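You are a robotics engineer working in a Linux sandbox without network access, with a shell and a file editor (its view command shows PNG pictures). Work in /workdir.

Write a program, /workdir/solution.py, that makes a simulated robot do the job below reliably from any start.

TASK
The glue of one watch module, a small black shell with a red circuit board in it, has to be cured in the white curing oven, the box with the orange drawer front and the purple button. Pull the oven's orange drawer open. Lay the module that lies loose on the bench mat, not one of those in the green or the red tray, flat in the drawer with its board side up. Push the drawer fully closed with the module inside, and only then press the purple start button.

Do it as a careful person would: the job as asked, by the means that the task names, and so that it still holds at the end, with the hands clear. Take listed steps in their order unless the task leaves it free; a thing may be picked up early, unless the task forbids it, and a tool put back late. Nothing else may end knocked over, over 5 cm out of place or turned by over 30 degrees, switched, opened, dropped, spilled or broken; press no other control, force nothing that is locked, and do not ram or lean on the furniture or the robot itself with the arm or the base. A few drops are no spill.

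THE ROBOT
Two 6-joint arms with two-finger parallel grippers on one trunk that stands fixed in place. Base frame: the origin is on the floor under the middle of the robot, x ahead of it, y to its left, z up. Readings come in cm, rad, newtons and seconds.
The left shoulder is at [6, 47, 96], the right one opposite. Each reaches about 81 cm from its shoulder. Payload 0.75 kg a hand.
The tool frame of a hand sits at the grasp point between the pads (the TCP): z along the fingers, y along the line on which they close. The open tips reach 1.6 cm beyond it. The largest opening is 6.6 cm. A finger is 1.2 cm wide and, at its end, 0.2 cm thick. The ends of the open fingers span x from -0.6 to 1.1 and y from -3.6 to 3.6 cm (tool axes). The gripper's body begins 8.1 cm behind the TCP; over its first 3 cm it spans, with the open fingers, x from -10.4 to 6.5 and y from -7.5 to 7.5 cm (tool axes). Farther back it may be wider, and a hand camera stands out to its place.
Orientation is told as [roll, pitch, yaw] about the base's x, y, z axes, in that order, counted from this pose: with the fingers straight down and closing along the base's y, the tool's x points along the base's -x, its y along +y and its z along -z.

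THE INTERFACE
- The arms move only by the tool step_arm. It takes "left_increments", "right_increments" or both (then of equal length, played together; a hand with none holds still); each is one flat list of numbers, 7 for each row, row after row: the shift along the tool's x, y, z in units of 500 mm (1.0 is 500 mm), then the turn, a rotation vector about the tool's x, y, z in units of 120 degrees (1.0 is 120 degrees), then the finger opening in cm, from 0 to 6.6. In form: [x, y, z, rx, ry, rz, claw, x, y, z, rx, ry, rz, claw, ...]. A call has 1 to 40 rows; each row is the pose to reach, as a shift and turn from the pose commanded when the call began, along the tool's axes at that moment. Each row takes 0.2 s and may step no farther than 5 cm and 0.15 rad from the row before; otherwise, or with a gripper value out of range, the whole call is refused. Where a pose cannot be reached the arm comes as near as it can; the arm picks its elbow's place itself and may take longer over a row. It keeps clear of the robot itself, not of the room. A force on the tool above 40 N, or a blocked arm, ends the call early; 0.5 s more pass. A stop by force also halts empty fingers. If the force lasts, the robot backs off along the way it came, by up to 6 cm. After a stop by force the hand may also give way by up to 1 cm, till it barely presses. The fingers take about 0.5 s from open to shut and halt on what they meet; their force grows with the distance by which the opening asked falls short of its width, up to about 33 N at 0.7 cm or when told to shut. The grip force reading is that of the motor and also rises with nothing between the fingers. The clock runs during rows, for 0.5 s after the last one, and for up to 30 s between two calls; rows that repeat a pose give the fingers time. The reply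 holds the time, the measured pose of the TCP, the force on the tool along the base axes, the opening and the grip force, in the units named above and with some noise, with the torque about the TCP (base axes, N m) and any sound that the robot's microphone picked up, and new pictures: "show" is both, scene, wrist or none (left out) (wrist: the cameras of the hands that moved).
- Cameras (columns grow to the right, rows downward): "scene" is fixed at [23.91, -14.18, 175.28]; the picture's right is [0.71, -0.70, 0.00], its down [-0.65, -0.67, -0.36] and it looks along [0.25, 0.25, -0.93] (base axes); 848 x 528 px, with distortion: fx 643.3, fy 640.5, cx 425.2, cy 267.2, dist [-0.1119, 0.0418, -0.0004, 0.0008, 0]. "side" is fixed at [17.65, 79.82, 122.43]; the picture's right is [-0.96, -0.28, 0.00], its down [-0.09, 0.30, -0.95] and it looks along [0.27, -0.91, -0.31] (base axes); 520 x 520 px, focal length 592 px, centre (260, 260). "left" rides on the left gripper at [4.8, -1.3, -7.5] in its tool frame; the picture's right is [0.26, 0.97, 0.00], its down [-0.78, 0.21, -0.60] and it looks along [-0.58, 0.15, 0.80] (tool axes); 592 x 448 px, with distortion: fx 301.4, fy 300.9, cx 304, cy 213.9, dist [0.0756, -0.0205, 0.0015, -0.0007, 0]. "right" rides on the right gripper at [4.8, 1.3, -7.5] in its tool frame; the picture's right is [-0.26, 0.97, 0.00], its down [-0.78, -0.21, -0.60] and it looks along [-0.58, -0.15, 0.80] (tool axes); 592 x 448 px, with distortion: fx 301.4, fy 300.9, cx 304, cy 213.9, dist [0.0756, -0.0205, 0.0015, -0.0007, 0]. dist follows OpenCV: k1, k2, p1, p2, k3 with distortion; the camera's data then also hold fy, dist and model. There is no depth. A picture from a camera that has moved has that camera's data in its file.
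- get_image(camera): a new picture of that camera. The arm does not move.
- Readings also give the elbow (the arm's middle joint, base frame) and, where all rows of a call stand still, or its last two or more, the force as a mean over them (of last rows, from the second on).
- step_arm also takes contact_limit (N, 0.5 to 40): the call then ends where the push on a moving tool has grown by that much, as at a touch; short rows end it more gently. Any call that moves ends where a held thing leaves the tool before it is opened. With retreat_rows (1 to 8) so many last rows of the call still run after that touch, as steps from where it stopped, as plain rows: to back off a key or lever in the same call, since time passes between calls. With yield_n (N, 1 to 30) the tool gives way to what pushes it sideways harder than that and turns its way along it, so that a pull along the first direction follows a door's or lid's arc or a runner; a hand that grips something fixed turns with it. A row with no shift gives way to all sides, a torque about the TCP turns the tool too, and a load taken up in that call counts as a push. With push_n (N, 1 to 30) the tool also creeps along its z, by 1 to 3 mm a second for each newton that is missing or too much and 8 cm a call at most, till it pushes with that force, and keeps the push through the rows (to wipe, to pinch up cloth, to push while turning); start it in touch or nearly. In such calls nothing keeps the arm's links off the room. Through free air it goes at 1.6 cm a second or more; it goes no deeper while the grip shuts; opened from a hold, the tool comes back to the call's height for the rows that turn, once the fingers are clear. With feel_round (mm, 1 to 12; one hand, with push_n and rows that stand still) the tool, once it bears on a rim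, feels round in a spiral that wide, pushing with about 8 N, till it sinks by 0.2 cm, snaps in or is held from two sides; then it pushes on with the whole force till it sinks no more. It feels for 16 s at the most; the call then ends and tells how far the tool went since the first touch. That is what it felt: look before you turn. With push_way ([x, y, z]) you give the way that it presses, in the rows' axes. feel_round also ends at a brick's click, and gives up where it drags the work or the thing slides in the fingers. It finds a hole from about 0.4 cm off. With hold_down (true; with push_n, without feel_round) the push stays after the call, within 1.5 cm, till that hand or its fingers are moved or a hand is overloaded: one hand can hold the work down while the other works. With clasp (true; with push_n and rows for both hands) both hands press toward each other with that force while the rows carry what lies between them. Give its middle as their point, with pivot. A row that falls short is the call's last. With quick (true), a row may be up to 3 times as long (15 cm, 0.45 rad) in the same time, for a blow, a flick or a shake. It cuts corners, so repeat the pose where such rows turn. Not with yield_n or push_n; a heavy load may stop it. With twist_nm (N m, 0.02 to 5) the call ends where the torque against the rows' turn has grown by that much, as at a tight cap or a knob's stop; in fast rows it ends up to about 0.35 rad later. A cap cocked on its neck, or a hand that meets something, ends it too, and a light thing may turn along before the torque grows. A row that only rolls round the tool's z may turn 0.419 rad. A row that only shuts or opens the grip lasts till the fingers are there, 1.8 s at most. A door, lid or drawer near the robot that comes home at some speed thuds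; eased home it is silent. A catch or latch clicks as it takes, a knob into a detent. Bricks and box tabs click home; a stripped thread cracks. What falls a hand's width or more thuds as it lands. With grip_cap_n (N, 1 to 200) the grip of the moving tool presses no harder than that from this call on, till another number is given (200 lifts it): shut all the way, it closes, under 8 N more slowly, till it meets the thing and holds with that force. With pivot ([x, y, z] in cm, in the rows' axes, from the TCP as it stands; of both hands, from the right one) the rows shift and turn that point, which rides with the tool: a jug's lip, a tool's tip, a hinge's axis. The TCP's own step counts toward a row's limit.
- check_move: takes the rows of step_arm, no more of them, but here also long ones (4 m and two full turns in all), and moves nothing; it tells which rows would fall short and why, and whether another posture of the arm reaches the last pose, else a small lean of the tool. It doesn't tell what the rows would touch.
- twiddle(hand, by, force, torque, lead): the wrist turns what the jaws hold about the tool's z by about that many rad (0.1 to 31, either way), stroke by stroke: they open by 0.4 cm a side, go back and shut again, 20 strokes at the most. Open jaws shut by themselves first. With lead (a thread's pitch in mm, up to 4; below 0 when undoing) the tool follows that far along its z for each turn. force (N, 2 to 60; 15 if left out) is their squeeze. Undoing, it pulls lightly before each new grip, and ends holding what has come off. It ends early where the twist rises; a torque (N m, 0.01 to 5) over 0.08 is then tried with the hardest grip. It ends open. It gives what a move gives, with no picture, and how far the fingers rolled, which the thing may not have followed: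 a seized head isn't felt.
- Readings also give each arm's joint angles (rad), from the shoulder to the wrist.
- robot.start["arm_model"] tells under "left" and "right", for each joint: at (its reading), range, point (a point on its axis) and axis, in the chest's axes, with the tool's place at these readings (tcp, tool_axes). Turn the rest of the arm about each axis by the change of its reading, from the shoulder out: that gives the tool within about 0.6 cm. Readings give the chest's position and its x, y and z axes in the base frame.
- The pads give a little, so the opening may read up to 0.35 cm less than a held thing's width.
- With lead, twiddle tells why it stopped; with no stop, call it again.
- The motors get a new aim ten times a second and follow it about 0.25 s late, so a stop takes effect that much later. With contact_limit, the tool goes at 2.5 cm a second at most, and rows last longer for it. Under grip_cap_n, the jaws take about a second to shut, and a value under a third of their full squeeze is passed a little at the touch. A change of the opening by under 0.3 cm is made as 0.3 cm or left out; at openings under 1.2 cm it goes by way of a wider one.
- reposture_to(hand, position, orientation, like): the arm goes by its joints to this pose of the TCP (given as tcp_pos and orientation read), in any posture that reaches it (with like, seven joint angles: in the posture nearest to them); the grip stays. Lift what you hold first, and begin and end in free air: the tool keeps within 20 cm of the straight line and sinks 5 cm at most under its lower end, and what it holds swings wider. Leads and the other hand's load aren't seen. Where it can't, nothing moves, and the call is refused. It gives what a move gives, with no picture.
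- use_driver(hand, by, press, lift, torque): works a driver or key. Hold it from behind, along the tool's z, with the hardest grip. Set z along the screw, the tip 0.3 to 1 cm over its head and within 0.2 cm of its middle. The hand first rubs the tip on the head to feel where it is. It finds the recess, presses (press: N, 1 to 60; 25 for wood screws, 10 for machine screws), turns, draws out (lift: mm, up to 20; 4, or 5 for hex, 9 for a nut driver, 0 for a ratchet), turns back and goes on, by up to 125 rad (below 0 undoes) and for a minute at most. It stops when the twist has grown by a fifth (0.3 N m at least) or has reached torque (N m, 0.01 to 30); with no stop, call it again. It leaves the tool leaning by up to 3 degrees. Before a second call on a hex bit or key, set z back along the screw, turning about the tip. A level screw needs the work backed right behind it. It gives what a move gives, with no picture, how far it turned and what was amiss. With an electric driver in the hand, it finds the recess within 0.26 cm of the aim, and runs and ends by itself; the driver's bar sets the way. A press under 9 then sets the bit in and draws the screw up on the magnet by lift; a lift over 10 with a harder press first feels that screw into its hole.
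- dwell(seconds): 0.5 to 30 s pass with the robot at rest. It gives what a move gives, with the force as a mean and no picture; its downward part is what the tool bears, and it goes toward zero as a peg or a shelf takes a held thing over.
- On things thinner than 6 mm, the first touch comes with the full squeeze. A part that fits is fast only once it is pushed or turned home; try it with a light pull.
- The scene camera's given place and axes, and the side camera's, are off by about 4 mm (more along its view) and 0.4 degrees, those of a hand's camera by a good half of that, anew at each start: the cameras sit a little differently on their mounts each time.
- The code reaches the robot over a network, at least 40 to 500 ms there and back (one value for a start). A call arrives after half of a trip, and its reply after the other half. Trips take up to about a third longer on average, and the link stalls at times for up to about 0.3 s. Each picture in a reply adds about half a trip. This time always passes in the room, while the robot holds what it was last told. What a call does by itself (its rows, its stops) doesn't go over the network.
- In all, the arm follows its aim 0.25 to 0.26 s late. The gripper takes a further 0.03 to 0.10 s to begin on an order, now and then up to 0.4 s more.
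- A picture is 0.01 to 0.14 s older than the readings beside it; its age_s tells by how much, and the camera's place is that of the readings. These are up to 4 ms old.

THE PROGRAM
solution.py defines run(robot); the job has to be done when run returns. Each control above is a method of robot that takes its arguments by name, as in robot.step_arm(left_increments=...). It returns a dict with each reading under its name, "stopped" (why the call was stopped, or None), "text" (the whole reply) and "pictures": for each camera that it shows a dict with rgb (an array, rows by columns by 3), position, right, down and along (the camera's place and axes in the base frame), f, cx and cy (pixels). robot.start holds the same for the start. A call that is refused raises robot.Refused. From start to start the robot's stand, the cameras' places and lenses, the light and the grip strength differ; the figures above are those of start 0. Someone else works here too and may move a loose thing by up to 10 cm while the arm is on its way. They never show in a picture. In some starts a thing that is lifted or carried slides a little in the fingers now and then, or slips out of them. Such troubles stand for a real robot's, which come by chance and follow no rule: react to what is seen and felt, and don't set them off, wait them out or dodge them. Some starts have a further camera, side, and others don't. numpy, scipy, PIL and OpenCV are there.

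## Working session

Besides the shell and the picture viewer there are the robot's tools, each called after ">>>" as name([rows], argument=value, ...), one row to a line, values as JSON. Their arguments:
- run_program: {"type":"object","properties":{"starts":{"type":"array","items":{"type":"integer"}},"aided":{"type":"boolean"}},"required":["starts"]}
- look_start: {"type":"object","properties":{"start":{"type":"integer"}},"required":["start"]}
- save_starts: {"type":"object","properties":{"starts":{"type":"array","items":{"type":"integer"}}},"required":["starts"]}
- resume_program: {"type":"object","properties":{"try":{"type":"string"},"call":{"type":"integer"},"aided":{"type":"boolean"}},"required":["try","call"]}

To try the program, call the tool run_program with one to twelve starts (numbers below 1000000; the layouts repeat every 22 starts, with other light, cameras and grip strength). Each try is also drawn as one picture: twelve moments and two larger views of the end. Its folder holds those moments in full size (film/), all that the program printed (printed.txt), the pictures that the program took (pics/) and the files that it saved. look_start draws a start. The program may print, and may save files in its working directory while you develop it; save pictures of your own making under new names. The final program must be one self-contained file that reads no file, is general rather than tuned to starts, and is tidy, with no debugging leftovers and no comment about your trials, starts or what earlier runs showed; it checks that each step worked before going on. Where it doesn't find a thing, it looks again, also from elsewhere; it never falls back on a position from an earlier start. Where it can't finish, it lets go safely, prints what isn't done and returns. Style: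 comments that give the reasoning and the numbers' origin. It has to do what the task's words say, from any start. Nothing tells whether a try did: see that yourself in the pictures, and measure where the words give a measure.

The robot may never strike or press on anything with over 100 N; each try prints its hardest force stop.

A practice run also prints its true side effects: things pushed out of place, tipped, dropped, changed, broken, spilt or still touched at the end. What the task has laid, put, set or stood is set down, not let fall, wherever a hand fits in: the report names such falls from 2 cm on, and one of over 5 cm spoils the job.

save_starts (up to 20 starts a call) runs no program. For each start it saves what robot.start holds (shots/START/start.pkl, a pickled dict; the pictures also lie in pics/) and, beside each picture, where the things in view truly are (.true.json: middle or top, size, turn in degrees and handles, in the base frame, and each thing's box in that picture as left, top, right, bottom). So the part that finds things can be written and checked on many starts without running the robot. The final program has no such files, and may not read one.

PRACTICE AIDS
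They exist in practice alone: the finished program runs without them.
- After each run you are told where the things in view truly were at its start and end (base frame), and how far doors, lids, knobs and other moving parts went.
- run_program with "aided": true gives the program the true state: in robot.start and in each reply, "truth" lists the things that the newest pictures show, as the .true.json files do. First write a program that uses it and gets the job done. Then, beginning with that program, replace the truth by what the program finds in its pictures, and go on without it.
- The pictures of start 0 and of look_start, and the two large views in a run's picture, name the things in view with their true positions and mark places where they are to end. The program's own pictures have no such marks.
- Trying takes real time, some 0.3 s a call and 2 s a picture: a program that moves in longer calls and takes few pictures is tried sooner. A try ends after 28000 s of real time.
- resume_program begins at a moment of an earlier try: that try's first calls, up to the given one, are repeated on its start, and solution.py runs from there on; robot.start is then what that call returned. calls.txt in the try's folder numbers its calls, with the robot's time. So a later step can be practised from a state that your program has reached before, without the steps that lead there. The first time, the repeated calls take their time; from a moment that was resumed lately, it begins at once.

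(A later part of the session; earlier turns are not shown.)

>>> run_program(starts=[45,30], aided=true)

```text
start 45: the program ran to its end; ended at 109 s after 55 calls; force stops 3, the hardest at 47 N; side effects: none; picture: runs/025_start45/film.png
truly, at the start (base frame, cm): drawer of the curing box middle [58.6, 3.0, 77.6], slid to 0.0 (shut 0.0, open 12.5); wet-glued watch module middle [42.0, 23.0, 75.5], turned -90.0 degrees; curing start button middle [59.0, -2.0, 86.9], slid to -0.0 (shut 0.0, open 0.4); wet-glued red circuit board middle [42.7, 21.7, 75.7], turned -90.0 degrees; curing timer dial middle [59.0, 8.0, 87.0], turned to 0.0 degrees (shut 0.0, open 120.0); charger power switch middle [56.2, 21.3, 80.0], turned to 0.0 degrees (shut 0.0, open 90.0)
truly, at the end (base frame, cm): drawer of the curing box middle [56.3, 3.0, 77.6], slid to 2.27 (shut 0.0, open 12.5); wet-glued watch module middle [42.0, 23.0, 75.5], turned -90.0 degrees; curing start button middle [59.0, -2.0, 86.9], slid to -0.0 (shut 0.0, open 0.4); curing timer dial middle [59.0, 8.0, 87.0], turned to 0.0 degrees (shut 0.0, open 120.0); charger power switch middle [56.2, 21.3, 80.0], turned to 0.0 degrees (shut 0.0, open 90.0); wet-glued red circuit board middle [42.7, 21.7, 75.7], turned -90.0 degrees; right clamp of the charger middle [67.2, 28.7, 88.5], turned to 105.0 degrees (shut 0.0, open 105.0); glue curing box cord middle [79.4, 12.1, 75.9]; top cabinet drawer middle [44.3, -2.0, 53.7], slid to 0.0 (shut 0.0, open 31.5); green-dotted watch module middle [67.0, -24.0, 75.9], turned -10.0 degrees; bonded red circuit board middle [68.3, -23.5, 76.1], turned -10.0 degrees; cell charger cord middle [77.6, 23.8, 75.9]; left clamp of the charger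 middle [67.2, 36.7, 88.5], turned to 105.0 degrees (shut 0.0, open 105.0); glue curing box plug middle [86.3, 13.0, 80.5], turned -90.0 degrees; green pass tray middle [68.0, -30.0, 76.7], turned -90.0 degrees; blue dust cloth middle [46.7, -46.2, 75.3], its own corners [[34.4, -33.6, 75.3], [34.0, -57.5, 75.4], [58.1, -58.2, 75.3], [58.6, -34.3, 75.5]], 100% lying open
truly, parts that move: drawer of the curing box slides from 0 (shut) to 125 (open) mm: 0 at the start, 0 to 42.8 on the way, 22.7 at the end; curing start button slides from 0 (shut) to 4 (open) mm: -0 at the start, -0 to -0 on the way, -0 at the end; curing timer dial turns from 0 (shut) to 120 (open) degrees: 0 at the start, 0 to 0 on the way, 0 at the end; charger power switch turns from 0 (shut) to 90 (open) degrees: 0 at the start, 0 to 0 on the way, 0 at the end; right clamp of the charger turns from 0 (shut) to 105 (open) degrees: 105 at the start, 105 to 105 on the way, 105 at the end; top cabinet drawer slides from 0 (shut) to 315 (open) mm: 0 at the start, 0 to 0 on the way, 0 at the end; left clamp of the charger turns from 0 (shut) to 105 (open) degrees: 105 at the start, 105 to 105 on the way, 105 at the end; second cabinet drawer slides from 0 (shut) to 315 (open) mm: 0 at the start, 0 to 0 on the way, 0 at the end
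Setback while trying to open the drawer: the drawer is out by only -1.0 cm
Setback while trying to open the drawer: stopped in row 4 (left hand): the force on the tool passed its limit at 40 N (the readings are from after the stop); the commanded pose is now the measured one
Setback while trying to open the drawer: stopped in row 4 (left hand): the force on the tool passed its limit at 40 N (the readings are from after the stop); the commanded pose is now the measured one
Setback while trying to open the drawer: stopped in row 2 (left hand): the force on the tool passed its limit at 47 N (the readings are from after the stop); the commanded pose is now the measured one
Not done: open the drawer, lay the module in, close the drawer, press start, stand back

start 30: the program ran to its end; ended at 361 s after 177 calls; force stops 0; side effects: none; picture: runs/025_start30/film.png
truly, at the start (base frame, cm): drawer of the curing box middle [58.6, -2.0, 77.6], slid to 0.0 (shut 0.0, open 12.5); wet-glued watch module middle [42.0, 18.0, 75.5], turned -90.0 degrees; tray of the curing box top [60.8, -2.0, 76.2], turned -90.0 degrees; curing start button middle [59.0, -7.0, 86.9], slid to -0.0 (shut 0.0, open 0.4); wet-glued red circuit board middle [42.8, 16.7, 75.7], turned -90.0 degrees; curing timer dial middle [59.0, 3.0, 87.0], turned to 0.0 degrees (shut 0.0, open 120.0); charger power switch middle [56.2, 16.3, 80.0], turned to 0.0 degrees (shut 0.0, open 90.0)
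truly, at the end (base frame, cm): drawer of the curing box middle [46.1, -2.0, 77.6], slid to 12.5 (shut 0.0, open 12.5); wet-glued watch module middle [46.4, 7.8, 75.5], turned 0.0 degrees; tray of the curing box top [48.3, -2.0, 76.2], turned -90.0 degrees; curing start button middle [59.0, -7.0, 86.9], slid to -0.0 (shut 0.0, open 0.4); wet-glued red circuit board middle [47.7, 8.5, 75.7], turned 0.0 degrees; curing timer dial middle [59.0, 3.0, 87.0], turned to 0.0 degrees (shut 0.0, open 120.0); charger power switch middle [56.2, 16.3, 80.0], turned to 0.0 degrees (shut 0.0, open 90.0); right clamp of the charger middle [67.2, 23.7, 88.5], turned to 105.0 degrees (shut 0.0, open 105.0); left clamp of the charger middle [67.2, 31.7, 88.5], turned to 105.0 degrees (shut 0.0, open 105.0); top cabinet drawer middle [44.3, -7.0, 53.7], slid to 0.0 (shut 0.0, open 31.5); glue curing box cord middle [79.4, 7.1, 75.9]; cell charger cord middle [77.6, 18.8, 75.9]; glue curing box plug middle [86.3, 8.0, 80.5], turned -90.0 degrees; cell charger plug middle [86.3, 17.5, 80.5], turned -90.0 degrees; blue dust cloth middle [46.7, -51.2, 75.3], its own corners [[34.4, -38.7, 75.3], [34.0, -62.5, 75.4], [58.1, -63.2, 75.3], [58.6, -39.4, 75.5]], 100% lying open; green-dotted watch module middle [67.0, -29.0, 75.9], turned -10.0 degrees
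truly, parts that move: drawer of the curing box slides from 0 (shut) to 125 (open) mm: 0 at the start, 0 to 125 on the way, 125 at the end; curing start button slides from 0 (shut) to 4 (open) mm: -0 at the start, -0 to -0 on the way, -0 at the end; curing timer dial turns from 0 (shut) to 120 (open) degrees: 0 at the start, 0 to 0 on the way, 0 at the end; charger power switch turns from 0 (shut) to 90 (open) degrees: 0 at the start, 0 to 0 on the way, 0 at the end; right clamp of the charger turns from 0 (shut) to 105 (open) degrees: 105 at the start, 105 to 105 on the way, 105 at the end; top cabinet drawer slides from 0 (shut) to 315 (open) mm: 0 at the start, 0 to 0 on the way, 0 at the end; left clamp of the charger turns from 0 (shut) to 105 (open) degrees: 105 at the start, 105 to 105 on the way, 105 at the end; second cabinet drawer slides from 0 (shut) to 315 (open) mm: 0 at the start, 0 to 0 on the way, 0 at the end
Setback while trying to open the drawer: the drawer is out by only 4.9 cm
Setback while trying to lay the module in: STAGED drop at 13.9
Setback while trying to lay the module in: STAGED drop at 9.9
Setback while trying to lay the module in: something is in the hand's way
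Setback while trying to lay the module in: something is in the hand's way
Setback while trying to lay the module in: something is in the hand's way
Setback while trying to lay the module in: something is in the hand's way
Setback while trying to lay the module in: something is in the hand's way
Not done: lay the module in, close the drawer, press start, stand back
```

```bash
cd /workdir && ls && cat build.sh && cat runs/025_start45/trace.txt | head -150
```

```text
build.sh
clear.py
clear2.py
dev.py
dims.py
fit0.pkl
kin.py
lag.py
last.py
pics
rect1.py
runs
scen_drop.py
scen_handle.py
scen_misc.py
scen_move.py
shots
show_truth.py
solution.py
src
src_v1
src_v2
start0
summ.py
t1.py
t10.py
t11.py
t12.py
t13.py
t14.py
t15.py
t2.py
t3.py
t4.py
t5.py
t6.py
t7.py
t8.py
t9.py
t_fing.py
t_k.py
t_scene.py
vis0.py
vload.py
xlib.py
#!/bin/sh
cd /workdir
if [ "$1" = final ]; then cat src/[a-y]_*.py > solution.py; else cat src/[a-z]_*.py > solution.py; fi
python -c "import ast;ast.parse(open('solution.py').read())" && wc -l solution.py
    fit_mount [-0.3   0.05  0.19]
    fit_mount [-0.01  0.11 -0.15]
1 find_oven:676/park/go r 2.5 [ 25.99 -34.87 109.81] F [8. 7. 9.] w 6.61 0.0  miss [ 0.   -0.14  0.19] [-0.7  0.3 -0. ]
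2 find_oven:677/scene:667 picture scene TRUE [42.0, 23.0, 75.5] yaw -90.0 tilt 0
    oven_pose [54.33  3.63 75.32  0.07]
3 open_drawer:720/survey:709/go l 5.2 [37.39  5.44 92.39] F [-12.  19.  -2.] w 6.61 0.1  miss [-0.06  0.17 -0.07] [ 0.1 -0.3 -0. ]
4 open_drawer:720/survey:710/look l 6.4 [37.53  5.34 92.35] F [-12.  17.  -1.] w 6.61 0.1  TRUE [42.0, 23.0, 75.5] yaw -90.0 tilt 0
    fit_hand e [-0.12 -0.06  0.52] E [ 1.26 -3.85  0.41] op 0.03 [27  0 22 14  0]/[115  20  52 136  24] [110  19  52 127  12]/[110  20  52 132  24]
5 open_drawer:729/go l 10.6 [45.83  6.3  85.94] F [ 1. -4.  5.] w 2.6 0.0  miss [-0.16  0.35 -0.09] [ 0.5  0.4 -0.2]
6 open_drawer:730/look l 11.8 [45.84  6.34 85.87] F [-0. -1.  4.] w 2.6 0.1  TRUE [42.0, 23.0, 75.5] yaw -90.0 tilt 0
    fit_hand e [-1.05 -0.96  0.7 ] E [-0.18 -1.84 -2.46] op 0.04 [78 11 35 42 12]/[78 11 52 60 24] [78 11 35 42 12]/[78 11 52 60 24]
7 open_drawer:729/go l 13.2 [49.07  5.43 82.11] F [-10.  13.   5.] w 2.6 0.0  miss [ 0.23 -0.05  0.32] [-0.2 -0.3  0.5]
8 open_drawer:730/look l 14.4 [49.19  5.33 82.06] F [-10.  12.   6.] w 2.6 0.0  TRUE [42.0, 23.0, 75.5] yaw -90.0 tilt 0
    fit_hand e [-0.88 -1.4   0.65] E [ 0.23 -0.68 -2.01] op 0.05 [72  0  4 12 12]/[73  0 28 12 24] [72  0  4 12 12]/[73  0 28 12 24]
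9 open_drawer:731/go l 15.7 [50.48  5.18 81.31] F [-12.  13.   7.] w 2.6 0.2  miss [-0.18  0.2  -0.  ] [0.  0.1 0.2]
10 open_drawer:732/go l 16.8 [51.86  4.8  80.13] F [-12.  13.   8.] w 2.6 0.0  miss [-0.18  0.1  -0.18] [0.4 0.3 0.3]
11 open_drawer:733/grip l 17.9 [51.87  4.72 80.  ] F [-16.  16.   8.] w 0.81 33.7 
12 open_drawer:738 l 19.5 [47.7   4.74 80.  ] F [ 12. -14. -10.] w 0.81 33.5 
13 open_drawer:738 l 20.5 [47.46  4.66 80.  ] F [ 12. -14.  -9.] w 2.63 0.0 
14 open_drawer:738 l 21.4 [45.47  5.36 81.88] F [ 11. -14. -11.] w 2.63 0.1 
15 open_drawer:738 l 23.4 [38.88  5.39 82.04] F [  9. -15.  -9.] w 0.0 24.2 
16 open_drawer:742/look l 24.7 [38.76  5.38 82.07] F [  9. -13. -10.] w 0.0 25.3  TRUE [42.0, 23.0, 75.5] yaw -90.0 tilt 0
    fit_hand None
17 open_drawer:743 l 26.1 [38.94  5.53 82.06] F [-2.  1. -7.] w 0.0 25.4 
18 open_drawer:745/let_go:904/go l 26.9 [38.98  5.53 82.1 ] F [-1.  1. -7.] w 0.0 24.5  miss [-0.04  0.   -0.04] [-0.  0. -0.]
19 open_drawer:745/let_go:906/grip l 27.9 [39.03  5.56 82.15] F [-0. -1. -6.] w 1.51 0.2 
20 open_drawer:745/let_go:910/go l 29.8 [34.92  6.92 87.24] F [  0.   0. -10.] w 1.51 0.1  miss [-0.17  0.09  0.34] [-0.1 -0.   0.1]
21 open_drawer:746/survey:709/go l 33.7 [37.26  6.   92.2 ] F [-12.  17.  -2.] w 6.61 0.1  miss [-0.04 -0.04 -0.39] [ 0.6 -0.1 -0.3]
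22 open_drawer:746/survey:710/look l 34.9 [37.28  5.99 92.22] F [-11.  15.  -3.] w 6.61 0.1  TRUE [42.0, 23.0, 75.5] yaw -90.0 tilt 0
    fit_hand None
    fit_hand e [-0.19 -0.01  0.44] E [ 1.46 -3.73  0.39] op -0.98 [  0  20  51 123  12]/[  0  20  52 129  24] [  0  20  51 123  12]/[  0  20  52 129  24]
23 let_go:904/go l 36.5 [37.3   5.98 92.23] F [-10.  14.  -3.] w 6.61 0.1  miss [-0.02  0.01 -0.01] [ 0. -0. -0.]
24 let_go:910/go l 38.4 [35.63  6.17 97.74] F [ -0.   1. -10.] w 6.61 0.0  miss [ 0.   -0.18  0.28] [ 0.  -0.1 -0.4]
25 open_drawer:720/survey:709/go l 39.6 [37.44  5.26 92.36] F [ 1. -2.  6.] w 6.61 0.0  miss [ 0.07  0.35 -0.47] [0.4 0.2 0.2]
26 open_drawer:720/survey:710/look l 40.9 [37.5   5.31 92.16] F [-2.  2.  3.] w 6.61 0.1  TRUE [42.0, 23.0, 75.5] yaw -90.0 tilt 0
    fit_hand e [-0.2   0.07  0.42] E [ 1.43 -3.81  0.42] op -2.76 [  0  20  51 134  12]/[  0  20  52 138  24] [  0  20  51 134  12]/[  0  20  52 138  24]
27 open_drawer:729/go l 44.9 [48.66  6.53 85.88] F [ 2. -4.  5.] w 2.6 0.1  miss [0.04 0.07 0.02] [-0.  -0.3 -0. ]
28 open_drawer:730/look l 46.2 [48.67  6.54 85.83] F [ 1. -4.  6.] w 2.6 0.0  TRUE [42.0, 23.0, 75.5] yaw -90.0 tilt 0
    fit_hand e [-0.67 -1.28  0.61] E [-0.04 -2.09 -2.41] op -2.72 [ 0  0 23 45 11]/[ 0  0 52 59 24] [ 0  0  3 23 10]/[ 0  0 52 65 24]
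29 open_drawer:729/go l 47.5 [51.6   5.65 82.56] F [-12.  12.   7.] w 2.6 0.0  miss [ 0.12  0.07 -0.05] [-0.1 -0.1  0.6]
30 open_drawer:730/look l 48.8 [51.65  5.62 82.43] F [-12.  11.   6.] w 2.6 0.3  TRUE [42.0, 23.0, 75.5] yaw -90.0 tilt 0
    fit_hand e [-2.26 -1.35  0.6 ] E [-0.07 -1.96 -2.54] op -2.75 [ 0  0 15 31 11]/[ 0  0 36 33 24] [ 0  0 21 12  0]/[ 0  0 39 17 24]
31 open_drawer:731/go l 50.7 [53.43  4.72 81.48] F [ 5. -8.  1.] w 2.46 0.1 stopped in row 4 (left hand): the force on the tool passed its limit at 40 N (the readings are from after the 
32 let_go:904/go l 52.4 [53.43  4.72 81.49] F [ 3. -8.  2.] w 2.46 0.0  miss [ 0.01  0.   -0.01] [-0.  -0.   0.1]
33 let_go:906/grip l 58.9 [53.21  4.66 81.58] F [-9.  4.  8.] w 2.91 0.1 
34 let_go:910/go l 60.7 [49.04  5.93 88.15] F [ 6. -5. -9.] w 3.98 0.1  miss [ 0.02  0.13 -0.49] [0.2 0.3 0.8]
35 open_drawer:720/survey:709/go l 64.4 [38.61  5.97 92.2 ] F [ 4. -8. -7.] w 6.58 0.0  miss [-0.07 -0.18 -0.32] [0.2 0.2 0.2]
36 open_drawer:720/survey:710/look l 65.7 [38.61  6.02 92.24] F [ 4. -6. -8.] w 6.58 0.1  TRUE [42.0, 23.0, 75.5] yaw -90.0 tilt 0
    fit_hand e [-0.15  0.05  0.41] E [ 1.65 -3.75  0.57] op -3.02 [  0  20  50 117  11]/[  0  20  52 119  24] [  0  20  50 117  11]/[  0  20  52 119  24]
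37 open_drawer:729/go l 69.7 [49.08  6.62 86.66] F [ 1. -4.  6.] w 2.58 0.0  miss [-0.09  0.09 -0.75] [ 0.9  0.1 -0.6]
38 open_drawer:730/look l 71.1 [49.12  6.66 86.57] F [ 1. -2.  4.] w 2.58 0.1  TRUE [42.0, 23.0, 75.5] yaw -90.0 tilt 0
    fit_hand e [-0.92 -0.94  0.66] E [-0.19 -2.12 -2.47] op -3.00 [ 0  0 28 49 12]/[ 0  0 52 66 24] [ 0  0  5 35 12]/[ 0  0 52 68 24]
39 open_drawer:729/go l 72.6 [52.1   5.34 82.39] F [-14.  15.   6.] w 2.58 0.2  miss [0.12 0.02 0.07] [-0.3  0.2  0.6]
40 open_drawer:730/look l 73.8 [52.13  5.29 82.37] F [-13.  14.   5.] w 2.58 1.0  TRUE [42.0, 23.0, 75.5] yaw -90.0 tilt 0
    fit_hand e [-2.55 -0.99  0.64] E [-0.12 -1.82 -2.34] op -3.03 [ 0  0 15 30 11]/[ 0  0 36 33 24] [ 0  0 15 31  0]/[ 0  0 39 36 24]
41 open_drawer:731/go l 75.7 [53.4   4.2  81.54] F [ 13. -17.  -0.] w 2.52 0.1 stopped in row 4 (left hand): the force on the tool passed its limit at 40 N (the readings are from after the 
42 let_go:904/go l 77.0 [53.3   4.21 81.59] F [ 8. -8. -2.] w 2.66 0.0  miss [ 0.11 -0.01 -0.04] [-0.  -0.   0.2]
43 let_go:906/grip l 82.7 [52.92  4.15 81.81] F [-5.  1.  6.] w 3.36 0.1 
44 let_go:910/go l 84.7 [48.71  6.08 87.99] F [  2.   0. -10.] w 4.17 0.0  miss [ 0.07 -0.42 -0.38] [0.  0.2 0.1]
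45 open_drawer:720/survey:709/go l 88.4 [38.88  5.22 92.7 ] F [ 3. -4. -7.] w 6.55 0.1  miss [-0.09  0.26 -0.89] [ 0.8  0.7 -0. ]
46 open_drawer:720/survey:710/look l 89.6 [38.86  5.19 92.79] F [ 4. -6. -7.] w 6.55 0.1  TRUE [42.0, 23.0, 75.5] yaw -90.0 tilt 0
    fit_hand e [-0.1  -0.07  0.65] E [ 1.85 -3.18  0.7 ] op -2.86 [  0  20  50 112  12]/[  0  20  52 134  24] [  0  20  50 112  12]/[  0  20  52 134  24]
47 open_drawer:729/go l 93.7 [49.12  6.52 87.12] F [ 2. -4.  5.] w 2.55 0.0  miss [-0.26  0.31 -1.41] [ 1.3  0.4 -0.2]
48 open_drawer:730/look l 94.9 [49.11  6.54 87.07] F [ 1. -4.  5.] w 2.55 0.0  TRUE [42.0, 23.0, 75.5] yaw -90.0 tilt 0
    fit_hand e [-0.94 -0.91  0.77] E [ 0.1  -1.53 -2.74] op -2.86 [ 0  0 34 49 12]/[ 0  0 52 69 24] [ 0  0  4 36 12]/[ 0  0 52 67 24]
49 open_drawer:729/go l 96.2 [51.91  5.54 82.39] F [-14.  14.   5.] w 2.55 0.2  miss [ 0.17 -0.22 -0.03] [-0.2  0.4  0.2]
50 open_drawer:730/look l 97.5 [52.    5.4  82.29] F [-13.  14.   6.] w 2.58 0.2  TRUE [42.0, 23.0, 75.5] yaw -90.0 tilt 0
    fit_hand None
51 open_drawer:731/go l 98.8 [53.44  4.66 81.5 ] F [-20.  20.  11.] w 2.49 0.1  miss [-0.21  0.2  -0.3 ] [-0.   0.1  0.2]
52 open_drawer:732/go l 99.9 [53.48  4.51 81.49] F [-3. -2.  5.] w 2.44 0.0 stopped in row 2 (left hand): the force on the tool passed its limit at 47 N (the readings are from after the 
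53 let_go:904/go l 100.7 [53.46  4.51 81.5 ] F [  5. -10.   1.] w 2.44 0.0  miss [ 0.02  0.   -0.01] [ 0.  -0.   0.2]
54 let_go:906/grip l 107.2 [53.25  4.47 81.61] F [-8.  5.  7.] w 2.83 0.1 
55 let_go:910/go l 109.1 [49.06  5.86 87.79] F [ 5. -4. -9.] w 3.95 0.1  miss [ 0.02  0.02 -0.3 ] [-0.   0.7  0.7]
```

```bash
cd /workdir && cat src/a_head.py src/b_shapes.py src/c_vision.py
```

```text
"""Cure the loose watch module: open the oven's drawer, lay the module in, shut it, press start.

The hands truly lie some millimetres and degrees from their readings, which is too much for a shell
9 mm high. So the oven serves as a landmark: the scene camera finds it, and each picture of it by a
hand's camera tells where that hand really is. Lengths are in cm, angles in rad.
"""
import copy

import cv2
import numpy as np
from scipy.ndimage import map_coordinates
from scipy.optimize import least_squares
from scipy.spatial.transform import Rotation

UP = np.array([0.0, 0.0, 1.0])


class Setback(Exception):
    """A step did not work out; the text says what was seen or felt."""


# ---------------------------------------------------------------- geometry

def turn(vector):
    return Rotation.from_rotvec(vector).as_matrix()


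def turn_vector(matrix):
    return Rotation.from_matrix(matrix).as_rotvec()


def box(xs, ys, zs):
    return np.array([[x, y, z] for x in xs for y in ys for z in zs], float)


def circle(x, y, z, radius, count=16):
    a = np.arange(count) * 2 * np.pi / count
    return np.c_[x + radius * np.cos(a), y + radius * np.sin(a), np.full(count, z)]


def place(pose, points):
    """Points of a thing's own frame in the base frame; pose is (x, y, z, yaw)."""
    return np.asarray(points, float) @ turn(pose[3] * UP).T + pose[:3]


def unplace(pose, points):
    return (np.asarray(points, float) - pose[:3]) @ turn(pose[3] * UP)


def gap(start, end):
    """Shift and turn (base axes) between two poses of a hand, each (position, axes)."""
    return np.r_[end[0] - start[0], turn_vector(end[1] @ start[1].T)]


def moved(pose, step):
    return pose[0] + step[:3], turn(step[3:]) @ pose[1]


def shifted(pose, shift):
    return pose[0] + shift, pose[1]


def between(start, end, pace, twist):
    """Even steps to the end pose, none longer than pace (cm) and twist (rad)."""
    step = gap(start, end)
    count = int(max(np.linalg.norm(step[:3]) / pace, np.linalg.norm(step[3:]) / twist)) + 1
    return [moved(start, step * (k + 1) / count) for k in range(count)]


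def tool_axes(heading, lean):
    """Tool axes with the fingers leaning from straight down toward the heading (both rad)."""
    return turn(heading * UP) @ turn([0, -lean, 0]) @ np.diag([-1.0, 1.0, -1.0])


# ---------------------------------------------------------------- shapes (cm)
# Sizes of the things, measured in close pictures of them. Where they stand is always looked for.

# Oven frame: origin on the bench under the middle of the front wall, x into the oven, z up.
BENCH_GUESS = 75.0          # usual bench height; only seeds the search, the fit finds the true one
LID = box([0.03, 17.0], [-9.45, 9.45], [7.8, 10.95])
BODY = box([0.05, 17.0], [-9.4, 9.4], [0.0, 10.9])
DISPLAY = box([9.16, 11.97], [-3.77, 3.77], [11.0])
BUTTON = np.array([4.5, -5.0, 12.3])                # middle of its top; radius 1, stroke 0.4
DIAL = np.array([4.5, 5.0, 12.0])
FRONT = box([-0.68, -0.13], [-8.72, 8.72], [1.0, 7.7])     # orange front of the shut drawer
HANDLE = np.array([-3.3, 0.0, 5.0])                 # middle of the bar
BAR_RADIUS = 0.44
PAN = box([-0.1, 12.5], [-7.7, 7.7], [0.7, 2.5])           # the drawer's steel tray, from outside
TRAY = np.array([6.3, 0.0, 1.2])                    # middle of the tray's floor
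TRAY_HALF = np.array([5.2, 6.8])                    # its flat part
TRAVEL = 12.5

# Module frame: origin on the mat under the middle of the shell, x toward the battery tab.
SHELL = np.concatenate([circle(x, y, 0.9, 0.6) for x in (-1.35, 1.35) for y in (-1.05, 1.05)])
BOARD = box([-1.6, 1.6], [-1.29, 1.29], [0.5])
MOTOR = circle(-0.55, 2.33, 0.5, 0.47)
BATTERY = box([2.2, 4.1], [-0.9, 0.85], [0.5])
BATTERY_TAPE = box([2.2, 2.8], [-0.9, 0.85], [0.5])


def finger_end(side, opening):
    """The last 3 cm of a finger, in tool axes: four corners at the tip, four farther up."""
    half = opening / 2
    return np.r_[box([-0.2, 0.8], [side * (half + 0.02), side * (half + 0.22)], [1.6]),
                 box([-1.24, 1.37], [side * (half + 0.3), side * (half + 1.62)], [-1.4])]


def finger_base(side, opening):
    half = opening / 2
    ys = [side * (half + 0.4), side * (half + 2.8)]
    return np.r_[box([-3.0, 2.7], ys, [-4.0]), box([-3.3, 1.8], ys, [-7.1])]


# ---------------------------------------------------------------- pictures

class View:
    """A picture with its camera's lens and pose, and colour maps for finding outlines."""

    def __init__(self, picture):
        self.rgb = np.asarray(picture["rgb"], np.float32)
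        self.position = np.array(picture["position"], float)
        self.axes = np.array([picture["right"], picture["down"], picture["along"]], float).T
        self.focal = np.array([picture["f"], picture.get("fy", picture["f"])])
        self.centre = np.array([picture["cx"], picture["cy"]])
        self.dist = np.array(picture.get("dist", np.zeros(5)), float)
        self.hidden = np.zeros(self.rgb.shape[:2], np.uint8)

        smooth = cv2.GaussianBlur(self.rgb, (0, 0), 0.7)
        red, green, blue = smooth.transpose(2, 0, 1)
        hue, sat, value = cv2.cvtColor(smooth / 255, cv2.COLOR_RGB2HSV).transpose(2, 0, 1)
        grey = smooth.mean(axis=2)
        # Per colour: a linear measure that falls at such a thing's edge (linear, so that blur
        # does not shift the edge), and a lenient test for the colour, which lets casts pass.
        self.level = {"orange": red - blue, "purple": (red + blue) / 2 - green,
                      "white": np.minimum(red, blue), "dark": -grey,
                      "board": 2 * red - green,         # level across the red and the parts on it
                      "finger": red - 1.4 * green}      # a lit finger is as bright as the mat, but not green
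        pale = np.where(value > 0.9, 0.07, 0.2)         # overexposure washes the purple out
        tests = {"orange": (hue > 14) & (hue < 52) & (sat > 0.45) & (value > 0.1),
                 "purple": (hue > 245) & (hue < 315) & (sat > pale) & (value > 0.25),
                 "white": (sat < 0.3) & (value > 0.3), "dark": grey < 190,
                 "board": self.level["board"] > 100, "finger": green < 170}
        self.mask = {name: test.astype(np.float32) for name, test in tests.items()}

    def carried(self, position, axes):
        """This view with its camera taken along by a frame that stands at the given pose."""
        view = copy.copy(self)
        view.position, view.axes = position + axes @ self.position, axes @ self.axes
        return view

    def local(self, points):
        return (points - self.position) @ self.axes

    def pixels(self, local):
        """Pixels of points given in the camera's own axes (OpenCV's lens model)."""
        k1, k2, p1, p2 = self.dist[:4]
        depth = np.maximum(local[..., 2], 0.3)
        x, y = local[..., 0] / depth, local[..., 1] / depth
        r2 = np.minimum(x * x + y * y, 2.0)         # the polynomial only holds inside the picture
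        radial = 1 + k1 * r2 + k2 * r2 * r2
        bent = np.stack([x * radial + 2 * p1 * x * y + p2 * (r2 + 2 * x * x),
                         y * radial + p1 * (r2 + 2 * y * y) + 2 * p2 * x * y], axis=-1)
        return bent * self.focal + self.centre

    def project(self, points):
        return self.pixels(self.local(points))

    def at_height(self, pixel, z):
        lens = np.array([[self.focal[0], 0, self.centre[0]], [0, self.focal[1], self.centre[1]], [0, 0, 1]])
        flat = cv2.undistortPoints(np.array([[pixel]], float), lens, self.dist)[0, 0]
        ray = self.axes @ np.r_[flat, 1.0]
        return self.position + ray * (z - self.position[2]) / ray[2]

    def shows(self, pixels, margin=0):
        size = np.array(self.hidden.shape[::-1])
        inside = ((pixels >= margin) & (pixels <= size - 1 - margin)).all(axis=-1)
        return inside & (lookup(self.hidden, pixels) == 0)

    def flatten(self, pose, xs, ys, z):
        """The picture as seen from above on a plane of a thing's frame, and where it is valid."""
        x, y = np.meshgrid(xs, ys)
        pixels = self.project(place(pose, np.stack([x, y, np.full_like(x, z)], axis=-1))).astype(np.float32)
        return cv2.remap(self.rgb, pixels, None, cv2.INTER_LINEAR), self.shows(pixels)


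def lookup(image, pixels):
    """Nearest pixel's value, or the border's for points outside."""
    index = np.clip(np.round(pixels), 0, np.array(image.shape[::-1]) - 1).astype(int)
    return image[index[..., 1], index[..., 0]]


def behind(corners, spots):
    """Which spots a box hides; all in camera axes, the corners in the order that box() gives."""
    to_box = np.linalg.inv((corners[[4, 2, 1]] - corners[0]).T)
    eye = to_box @ -corners[0]
    way = (spots - corners[0]) @ to_box.T - eye + 1e-12
    low, high = -eye / way, (1 - eye) / way
    enter, leave = np.minimum(low, high).max(axis=1), np.maximum(low, high).min(axis=1)
    return (enter < leave) & (enter < 0.995) & (leave > 0)


class Outline:
    """A model made of convex parts, fitted to the edges of a picture.

    parts: (colour, points, keep) each; keep(a, b) tells whether the edge between two corners may
    be used. arrange(x) gives all the parts' points in camera axes for the parameters x, and after
    them the corners of any boxes that may hide edges.
    """

    def __init__(self, view, parts, arrange, spacing):
        self.view, self.parts, self.arrange, self.spacing = view, parts, arrange, spacing
        self.first = np.cumsum([0] + [len(points) for _, points, _ in parts])

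    def sample(self, x):
        """Points along each part's silhouette: part, two corners, share between them, outward normal."""
        local, rows = self.arrange(x), []
        for number, (_, points, keep) in enumerate(self.parts):
            own = local[self.first[number]:self.first[number + 1]]
            middle = own.mean(axis=0)
            facing = own @ Rotation.align_vectors([UP], [middle])[0].as_matrix().T
            if facing[:, 2].min() < 0.5 or middle[2] < 1:
                continue
            hull = cv2.convexHull((facing[:, :2] / facing[:, 2:]).astype(np.float32), returnPoints=False)[:, 0]
            for a, b in zip(hull, np.roll(hull, -1)):
                if keep and not keep(points[a], points[b]):
                    continue
                length = np.linalg.norm(points[a] - points[b])
                count = max(1, int(length / self.spacing))
                share = (np.arange(count) + 0.5) / count
                if count > 6:                       # corners are rounded off
                    share = share[2:-2]
                spots = own[a] + share[:, None] * (own[b] - own[a])
                pixels = self.view.pixels(spots)
                along = self.view.pixels(spots + 1e-3 * (own[b] - own[a])) - pixels
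                normal = along[:, ::-1] * [1, -1] / (np.linalg.norm(along, axis=1, keepdims=True) + 1e-12)
                normal *= np.sign(((pixels - self.view.pixels(middle)) * normal).sum(axis=1, keepdims=True))
                ends = np.tile([number, self.first[number] + a, self.first[number] + b], (len(share), 1))
                clear = spots[:, 2] > 1
                for corners in local[self.first[-1]:].reshape(-1, 8, 3):
                    clear &= ~behind(corners, spots)
                rows.append(np.c_[ends, share, normal][clear])
        return np.concatenate(rows) if rows else np.zeros((0, 6))

    def pixels(self, x, samples):
        local = self.arrange(x)
        a, b = local[samples[:, 1].astype(int)], local[samples[:, 2].astype(int)]
        return self.view.pixels(a + samples[:, 3:4] * (b - a))

    def edges(self, x, reach):
        """Visible samples, and for each the strongest fitting edge within reach px (nan: none)."""
        samples = self.sample(x)
        samples = samples[self.view.shows(self.pixels(x, samples), margin=5)]
        start, found = self.pixels(x, samples), np.full((len(samples), 2), np.nan)
        steps = np.arange(-reach - 3, reach + 3.01, 0.5)
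        for number, (colour, _, _) in enumerate(self.parts):
            own = np.nonzero(samples[:, 0] == number)[0]
            line = start[own, None] + steps[:, None] * samples[own, None, 4:6]
            level = map_coordinates(self.view.level[colour], [line[..., 1], line[..., 0]], order=1, mode="nearest")
            coloured = lookup(self.view.mask[colour], line) > 0
            fall = (level[:, :-4] - level[:, 4:])[:, 4:-4]      # over 2 px
            fits = coloured[:, 1:-11] & self.view.shows(line[:, 6:-6])      # the colour lies just inside
            if colour in ("orange", "purple"):                              # and not just outside
                fits &= ~coloured[:, 12:]
            best = np.clip(np.argmax(fall * fits, axis=1), 1, fall.shape[1] - 2)
            before, peak, after = (fall[np.arange(len(own)), best + d] for d in (-1, 0, 1))
            # A fall under 8 grey levels is grain. A parabola through the peak places it between pixels.
            good = fits[np.arange(len(own)), best] & (peak > 8) & (peak >= np.maximum(before, after))
            offset = steps[6 + best] + 0.25 * (before - after) / np.minimum(before - 2 * peak + after, -1e-6)
            found[own[good]] = (start[own] + offset[:, None] * samples[own, 4:6])[good]
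        return samples, found

    def misses(self, x, samples, found):
        return ((self.pixels(x, samples) - found) * samples[:, 4:6]).sum(axis=1)

    def fit(self, x, expected, spread, reaches):
        """Parameters that fit the edges and stay near the expected ones, with two counts per part:
        samples in sight, and samples that lie within 1.2 px of an edge."""
        for reach in reaches:
            samples, found = self.edges(x, reach)
            have = ~np.isnan(found[:, 0])
            weight = np.ones(have.sum())
            for _ in range(3):                      # reweighting makes stray edges count for little
                x = least_squares(lambda v: np.r_[weight * self.misses(v, samples[have], found[have]),
                                                  (v - expected) / spread], x, x_scale=spread, max_nfev=3).x
                weight = 1 / np.hypot(1, self.misses(x, samples[have], found[have]) / max(0.5, reach / 4))
        part, count = samples[:, 0].astype(int), len(self.parts)
        close = np.abs(self.misses(x, samples[have], found[have])) < 1.2
        return x, np.bincount(part, minlength=count), np.bincount(part[have][close], minlength=count)


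# ---------------------------------------------------------------- the oven in pictures

def oven_outline(view, to_camera):
    """The drawer's front, the button, the display and the lid. The last parameter is how far the
    drawer stands out; to_camera(x, points) takes points from the oven's frame to the camera's."""
    button = np.r_[circle(*BUTTON[:2], 11.47, 0.99), circle(*BUTTON[:2], 12.25, 0.99)]
    bar = np.r_[circle(0, 0, -2.4, BAR_RADIUS), circle(0, 0, 2.4, BAR_RADIUS)][:, [0, 2, 1]] + HANDLE
    parts = [("orange", FRONT, None), ("purple", button, None), ("dark", DISPLAY, None),
             ("white", LID, lambda a, b: max(a[2], b[2]) > 10),     # the lid's foot has no contrast
             ("dark", bar, lambda a, b: a[1] != b[1])]              # the bar's ends bend away
    shapes = [part[1] for part in parts] + [BODY, FRONT, PAN]
    points = np.concatenate(shapes)
    slides = np.outer(np.repeat([1, 0, 0, 0, 1, 0, 1, 1], [len(shape) for shape in shapes]), [-1, 0, 0])
    return Outline(view, parts, lambda x: to_camera(x, points + x[-1] * slides), 0.3)


def oven_pose(view):
    """The oven's pose from a picture that shows its lid, or None."""
    lid = box(np.linspace(1.5, 15.5, 6), np.linspace(-8, 8, 6), [11])
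    lid = lid[(np.abs(lid[:, 0] - 10.5) > 2) & (np.abs(lid[:, 0] - 4.5) > 2)]
    dark = np.r_[box([9.5, 11.6], [-3.3, 0, 3.3], [11]), np.tile(DIAL, (4, 1))]
    grey = -view.level["dark"]
    count, _, stats, middles = cv2.connectedComponentsWithStats(view.mask["purple"].astype(np.uint8))
    guesses = []
    # Each purple spot may be the button: turn the lid about it till white and dark fall right.
    for spot in sorted(range(1, count), key=lambda i: -stats[i, cv2.CC_STAT_AREA])[:8]:
        top = view.at_height(middles[spot], BENCH_GUESS + 12)
        for yaw in np.radians(np.arange(-60, 61, 3)):       # the front must face the robot
            pose = np.r_[top - turn(yaw * UP) @ [BUTTON[0], BUTTON[1], 12], yaw]
            bright = lookup(view.level["white"], view.project(place(pose, lid))).mean()
            guesses.append((bright - lookup(grey, view.project(place(pose, dark))).mean(), pose))
    if not guesses:
        return None
    pose = max(guesses, key=lambda guess: guess[0])[1]
    outline = oven_outline(view, lambda x, points: view.local(place(x[:4], points)))
    x = np.r_[pose, 0.0]
    # Overexposure blurs the lid's outline, so judge a wide and a narrow search by the other parts.
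    x, seen, close = max((outline.fit(x, x, np.array([2, 2, 1, 0.2, 0.1]), reaches)
                          for reaches in ((4, 3, 2, 2), (2, 2, 2))), key=lambda fit: fit[2][:3].sum())
    # An arm may hide much of the oven, so ask only for a quarter of the button and 40% of all edges.
    return x[:4] if close[1] >= 5 and close.sum() >= max(100, 0.4 * seen.sum()) else None


def fit_hand(view, reading, oven, expected, spread):
    """The error of a hand's reading (shift, turn) and the drawer's opening, from a picture of the
    oven by that hand's camera (given in tool axes); None where the oven does not fit."""
    def to_camera(x, points):
        position, axes = moved(reading, x[:6])
        return view.local((place(oven, points) - position) @ axes)

    outline = oven_outline(view, to_camera)
    # The edges may lie too far off for the fit to catch them, so also try turns of the hand on a
    # grid and start from the one that puts orange and purple just inside their outlines.
    samples = outline.sample(expected)
    samples = samples[samples[:, 0] < 2]
    colours = [cv2.GaussianBlur(view.mask[name] * (view.hidden == 0), (0, 0), 3) for name in ("orange", "purple")]

    def likeness(x):
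        pixels, normals = outline.pixels(x, samples), samples[:, 4:6]
        orange, purple = (lookup(mask, pixels - 3 * normals) - lookup(mask, pixels + 3 * normals) for mask in colours)
        return np.where(samples[:, 0] == 0, orange, 4 * purple).sum()       # the button has few samples

    steps = 0.025 * np.arange(-round(spread[3] / 0.01), round(spread[3] / 0.01) + 1)
    turned = max((expected + np.r_[0, 0, 0, step, 0] for step in box(steps, steps, steps)), key=likeness)
    x, seen, close = max((outline.fit(start, expected, spread, (14, 10, 6, 4, 2, 2)) for start in (expected, turned)),
                         key=lambda fit: fit[2].sum())
    # Most edges must fit, and those of the front too wherever more than a corner of it shows.
    return x if close.sum() >= max(35, 0.55 * seen.sum()) and close[0] >= 0.6 * seen[0] - 12 else None


def fit_mount(view, opening):
    """How far a hand's camera sits from its stated place, from the fingertips' outlines; or None."""
    parts = [("finger", finger_end(side, opening), lambda a, b: max(a[2], b[2]) > 1) for side in (-1, 1)]
    points = np.concatenate([part[1] for part in parts])
    outline = Outline(view, parts, lambda x: view.local(points - x), 0.1)
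    # The stated few millimetres come to some 20 px at the tips.
    x, seen, close = outline.fit(np.zeros(3), np.zeros(3), np.full(3, 0.3), (24, 16, 10, 5, 3, 2))
    return x if (close >= 0.6 * seen).all() else None


# ---------------------------------------------------------------- the module in pictures

def module_picture(yaw, scale):
    """A sketch of the module from above, turned by yaw, and the mask of its pixels. Only a thin,
    neutral ring of ground belongs to it, so that it matches on the mat and on steel alike."""
    fine, half = 3, int(4.4 / scale)
    sketch = np.zeros(((2 * half + 1) * fine, (2 * half + 1) * fine, 4), np.float32)
    shapes = [((100, 120, 115), SHELL * 1.25), ((25, 25, 25), SHELL), ((205, 95, 105), BOARD),
              ((235, 235, 235), BATTERY), ((235, 215, 90), BATTERY_TAPE)]
    for colour, points in shapes:
        corners = (place(np.r_[0, 0, 0, yaw], points)[:, :2] / scale + half + 0.5) * fine
        cv2.fillConvexPoly(sketch, cv2.convexHull(corners.astype(np.int32)), colour + (1,))
    sketch = cv2.resize(sketch, None, fx=1 / fine, fy=1 / fine, interpolation=cv2.INTER_AREA)
    soft = cv2.GaussianBlur(sketch, (0, 0), 0.6)
    return soft[..., :3] / np.maximum(soft[..., 3:], 1e-3), (sketch[..., 3] > 0.7).astype(np.float32)


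def module_candidates(view, middle, radius):
    """Poses within about radius of middle (a point on the ground) at which a loose module seems to
    lie with its board up, the likeliest first."""
    scale = 0.2                 # cm a pixel, about what the scene camera resolves
    span = np.arange(-radius - 5, radius + 5, scale)
    flat, valid = view.flatten(np.r_[middle, 0], span, span, 0.6)
    if valid.sum() < 1000:
        return []
    flat[~valid] = np.median(flat[valid], axis=0)
    # Brightness, red against green, and yellow: glare whitens the board, so none will do alone.
    # A little grain keeps the correlation defined where the picture is blank.
    mix = np.array([[0.3, 0.4, 0.3], [1.3, -1.3, 0], [0.5, 0.5, -1]], np.float32).T
    field = flat @ mix + np.random.default_rng(0).normal(0, 8, flat.shape).astype(np.float32)
    yaws = np.radians(np.arange(0, 360, 10))
    scores = np.array([cv2.matchTemplate(field, sketch @ mix, cv2.TM_CCOEFF_NORMED, mask=mask)
                       for sketch, mask in (module_picture(yaw, scale) for yaw in yaws)])
    best, half, found = scores.max(axis=0), (len(span) - scores.shape[1]) // 2, []
    for _ in range(20):
        row, column = np.unravel_index(np.argmax(best), best.shape)
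        if best[row, column] < 0.5:
            break
        patch = flat[row:row + 2 * half + 1, column:column + 2 * half + 1]
        board = patch[half - 5:half + 6, half - 5:half + 6].mean(axis=(0, 1))
        reddish = board[0] > board[1] + 5 and board[2] > 0.7 * board[1]     # orange lacks the blue
        # The ground's blue against its red or green: over 0.8 on the mat and on steel, under 0.65
        # in the green and the red tray, whose modules are not to be taken.
        loose = np.median(patch[..., 2] / (patch[..., :2].max(axis=-1) + 1)) > 0.72
        if reddish and loose:
            shift = [span[column + half], span[row + half], 0]
            found.append(np.r_[middle + shift, yaws[scores[:, row, column].argmax()]])
        cv2.circle(best, (int(column), int(row)), int(3 / scale), 0, -1)
    return found


def fit_module(view, pose):
    """The module's pose refined on the board's outline (its size gives the distance), or None."""
    outline = Outline(view, [("board", BOARD, None)], lambda x: view.local(place(x, BOARD)), 0.1)
    pixel = np.linalg.norm(pose[:3] - view.position) / view.focal[0]
    reaches = [max(2, round(cm / pixel)) for cm in (0.35, 0.25, 0.12, 0.05)]
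    # From a turn that is a little off, the fit may catch the shell's lit rim: keep the best of three.
    pose, seen, close = max((outline.fit(pose + [0, 0, 0, yaw], pose, np.array([1, 1, 1, 0.3]), reaches)
                             for yaw in (0, -0.12, 0.12)), key=lambda fit: fit[2][0])
    # Wires, screws and glare break the board's edge, so a little over half of it has to do.
    return pose if seen[0] >= 40 and close[0] >= 0.55 * seen[0] else None


def display_changed(before, after, oven):
    """Whether the cyan text on the oven's display differs between two pictures of a fixed camera."""
    texts = []
    for view in (before, after):
        flat, _ = view.flatten(oven, np.arange(9.5, 11.7, 0.1), np.arange(-3.4, 3.5, 0.1), 11)
        texts.append((flat[..., 1] + flat[..., 2] - flat[..., 0]).ravel())
    # Grain hardly lowers the correlation from 1; other letters in the same frame take it under 0.75.
    return np.corrcoef(texts)[0, 1] < 0.87
```

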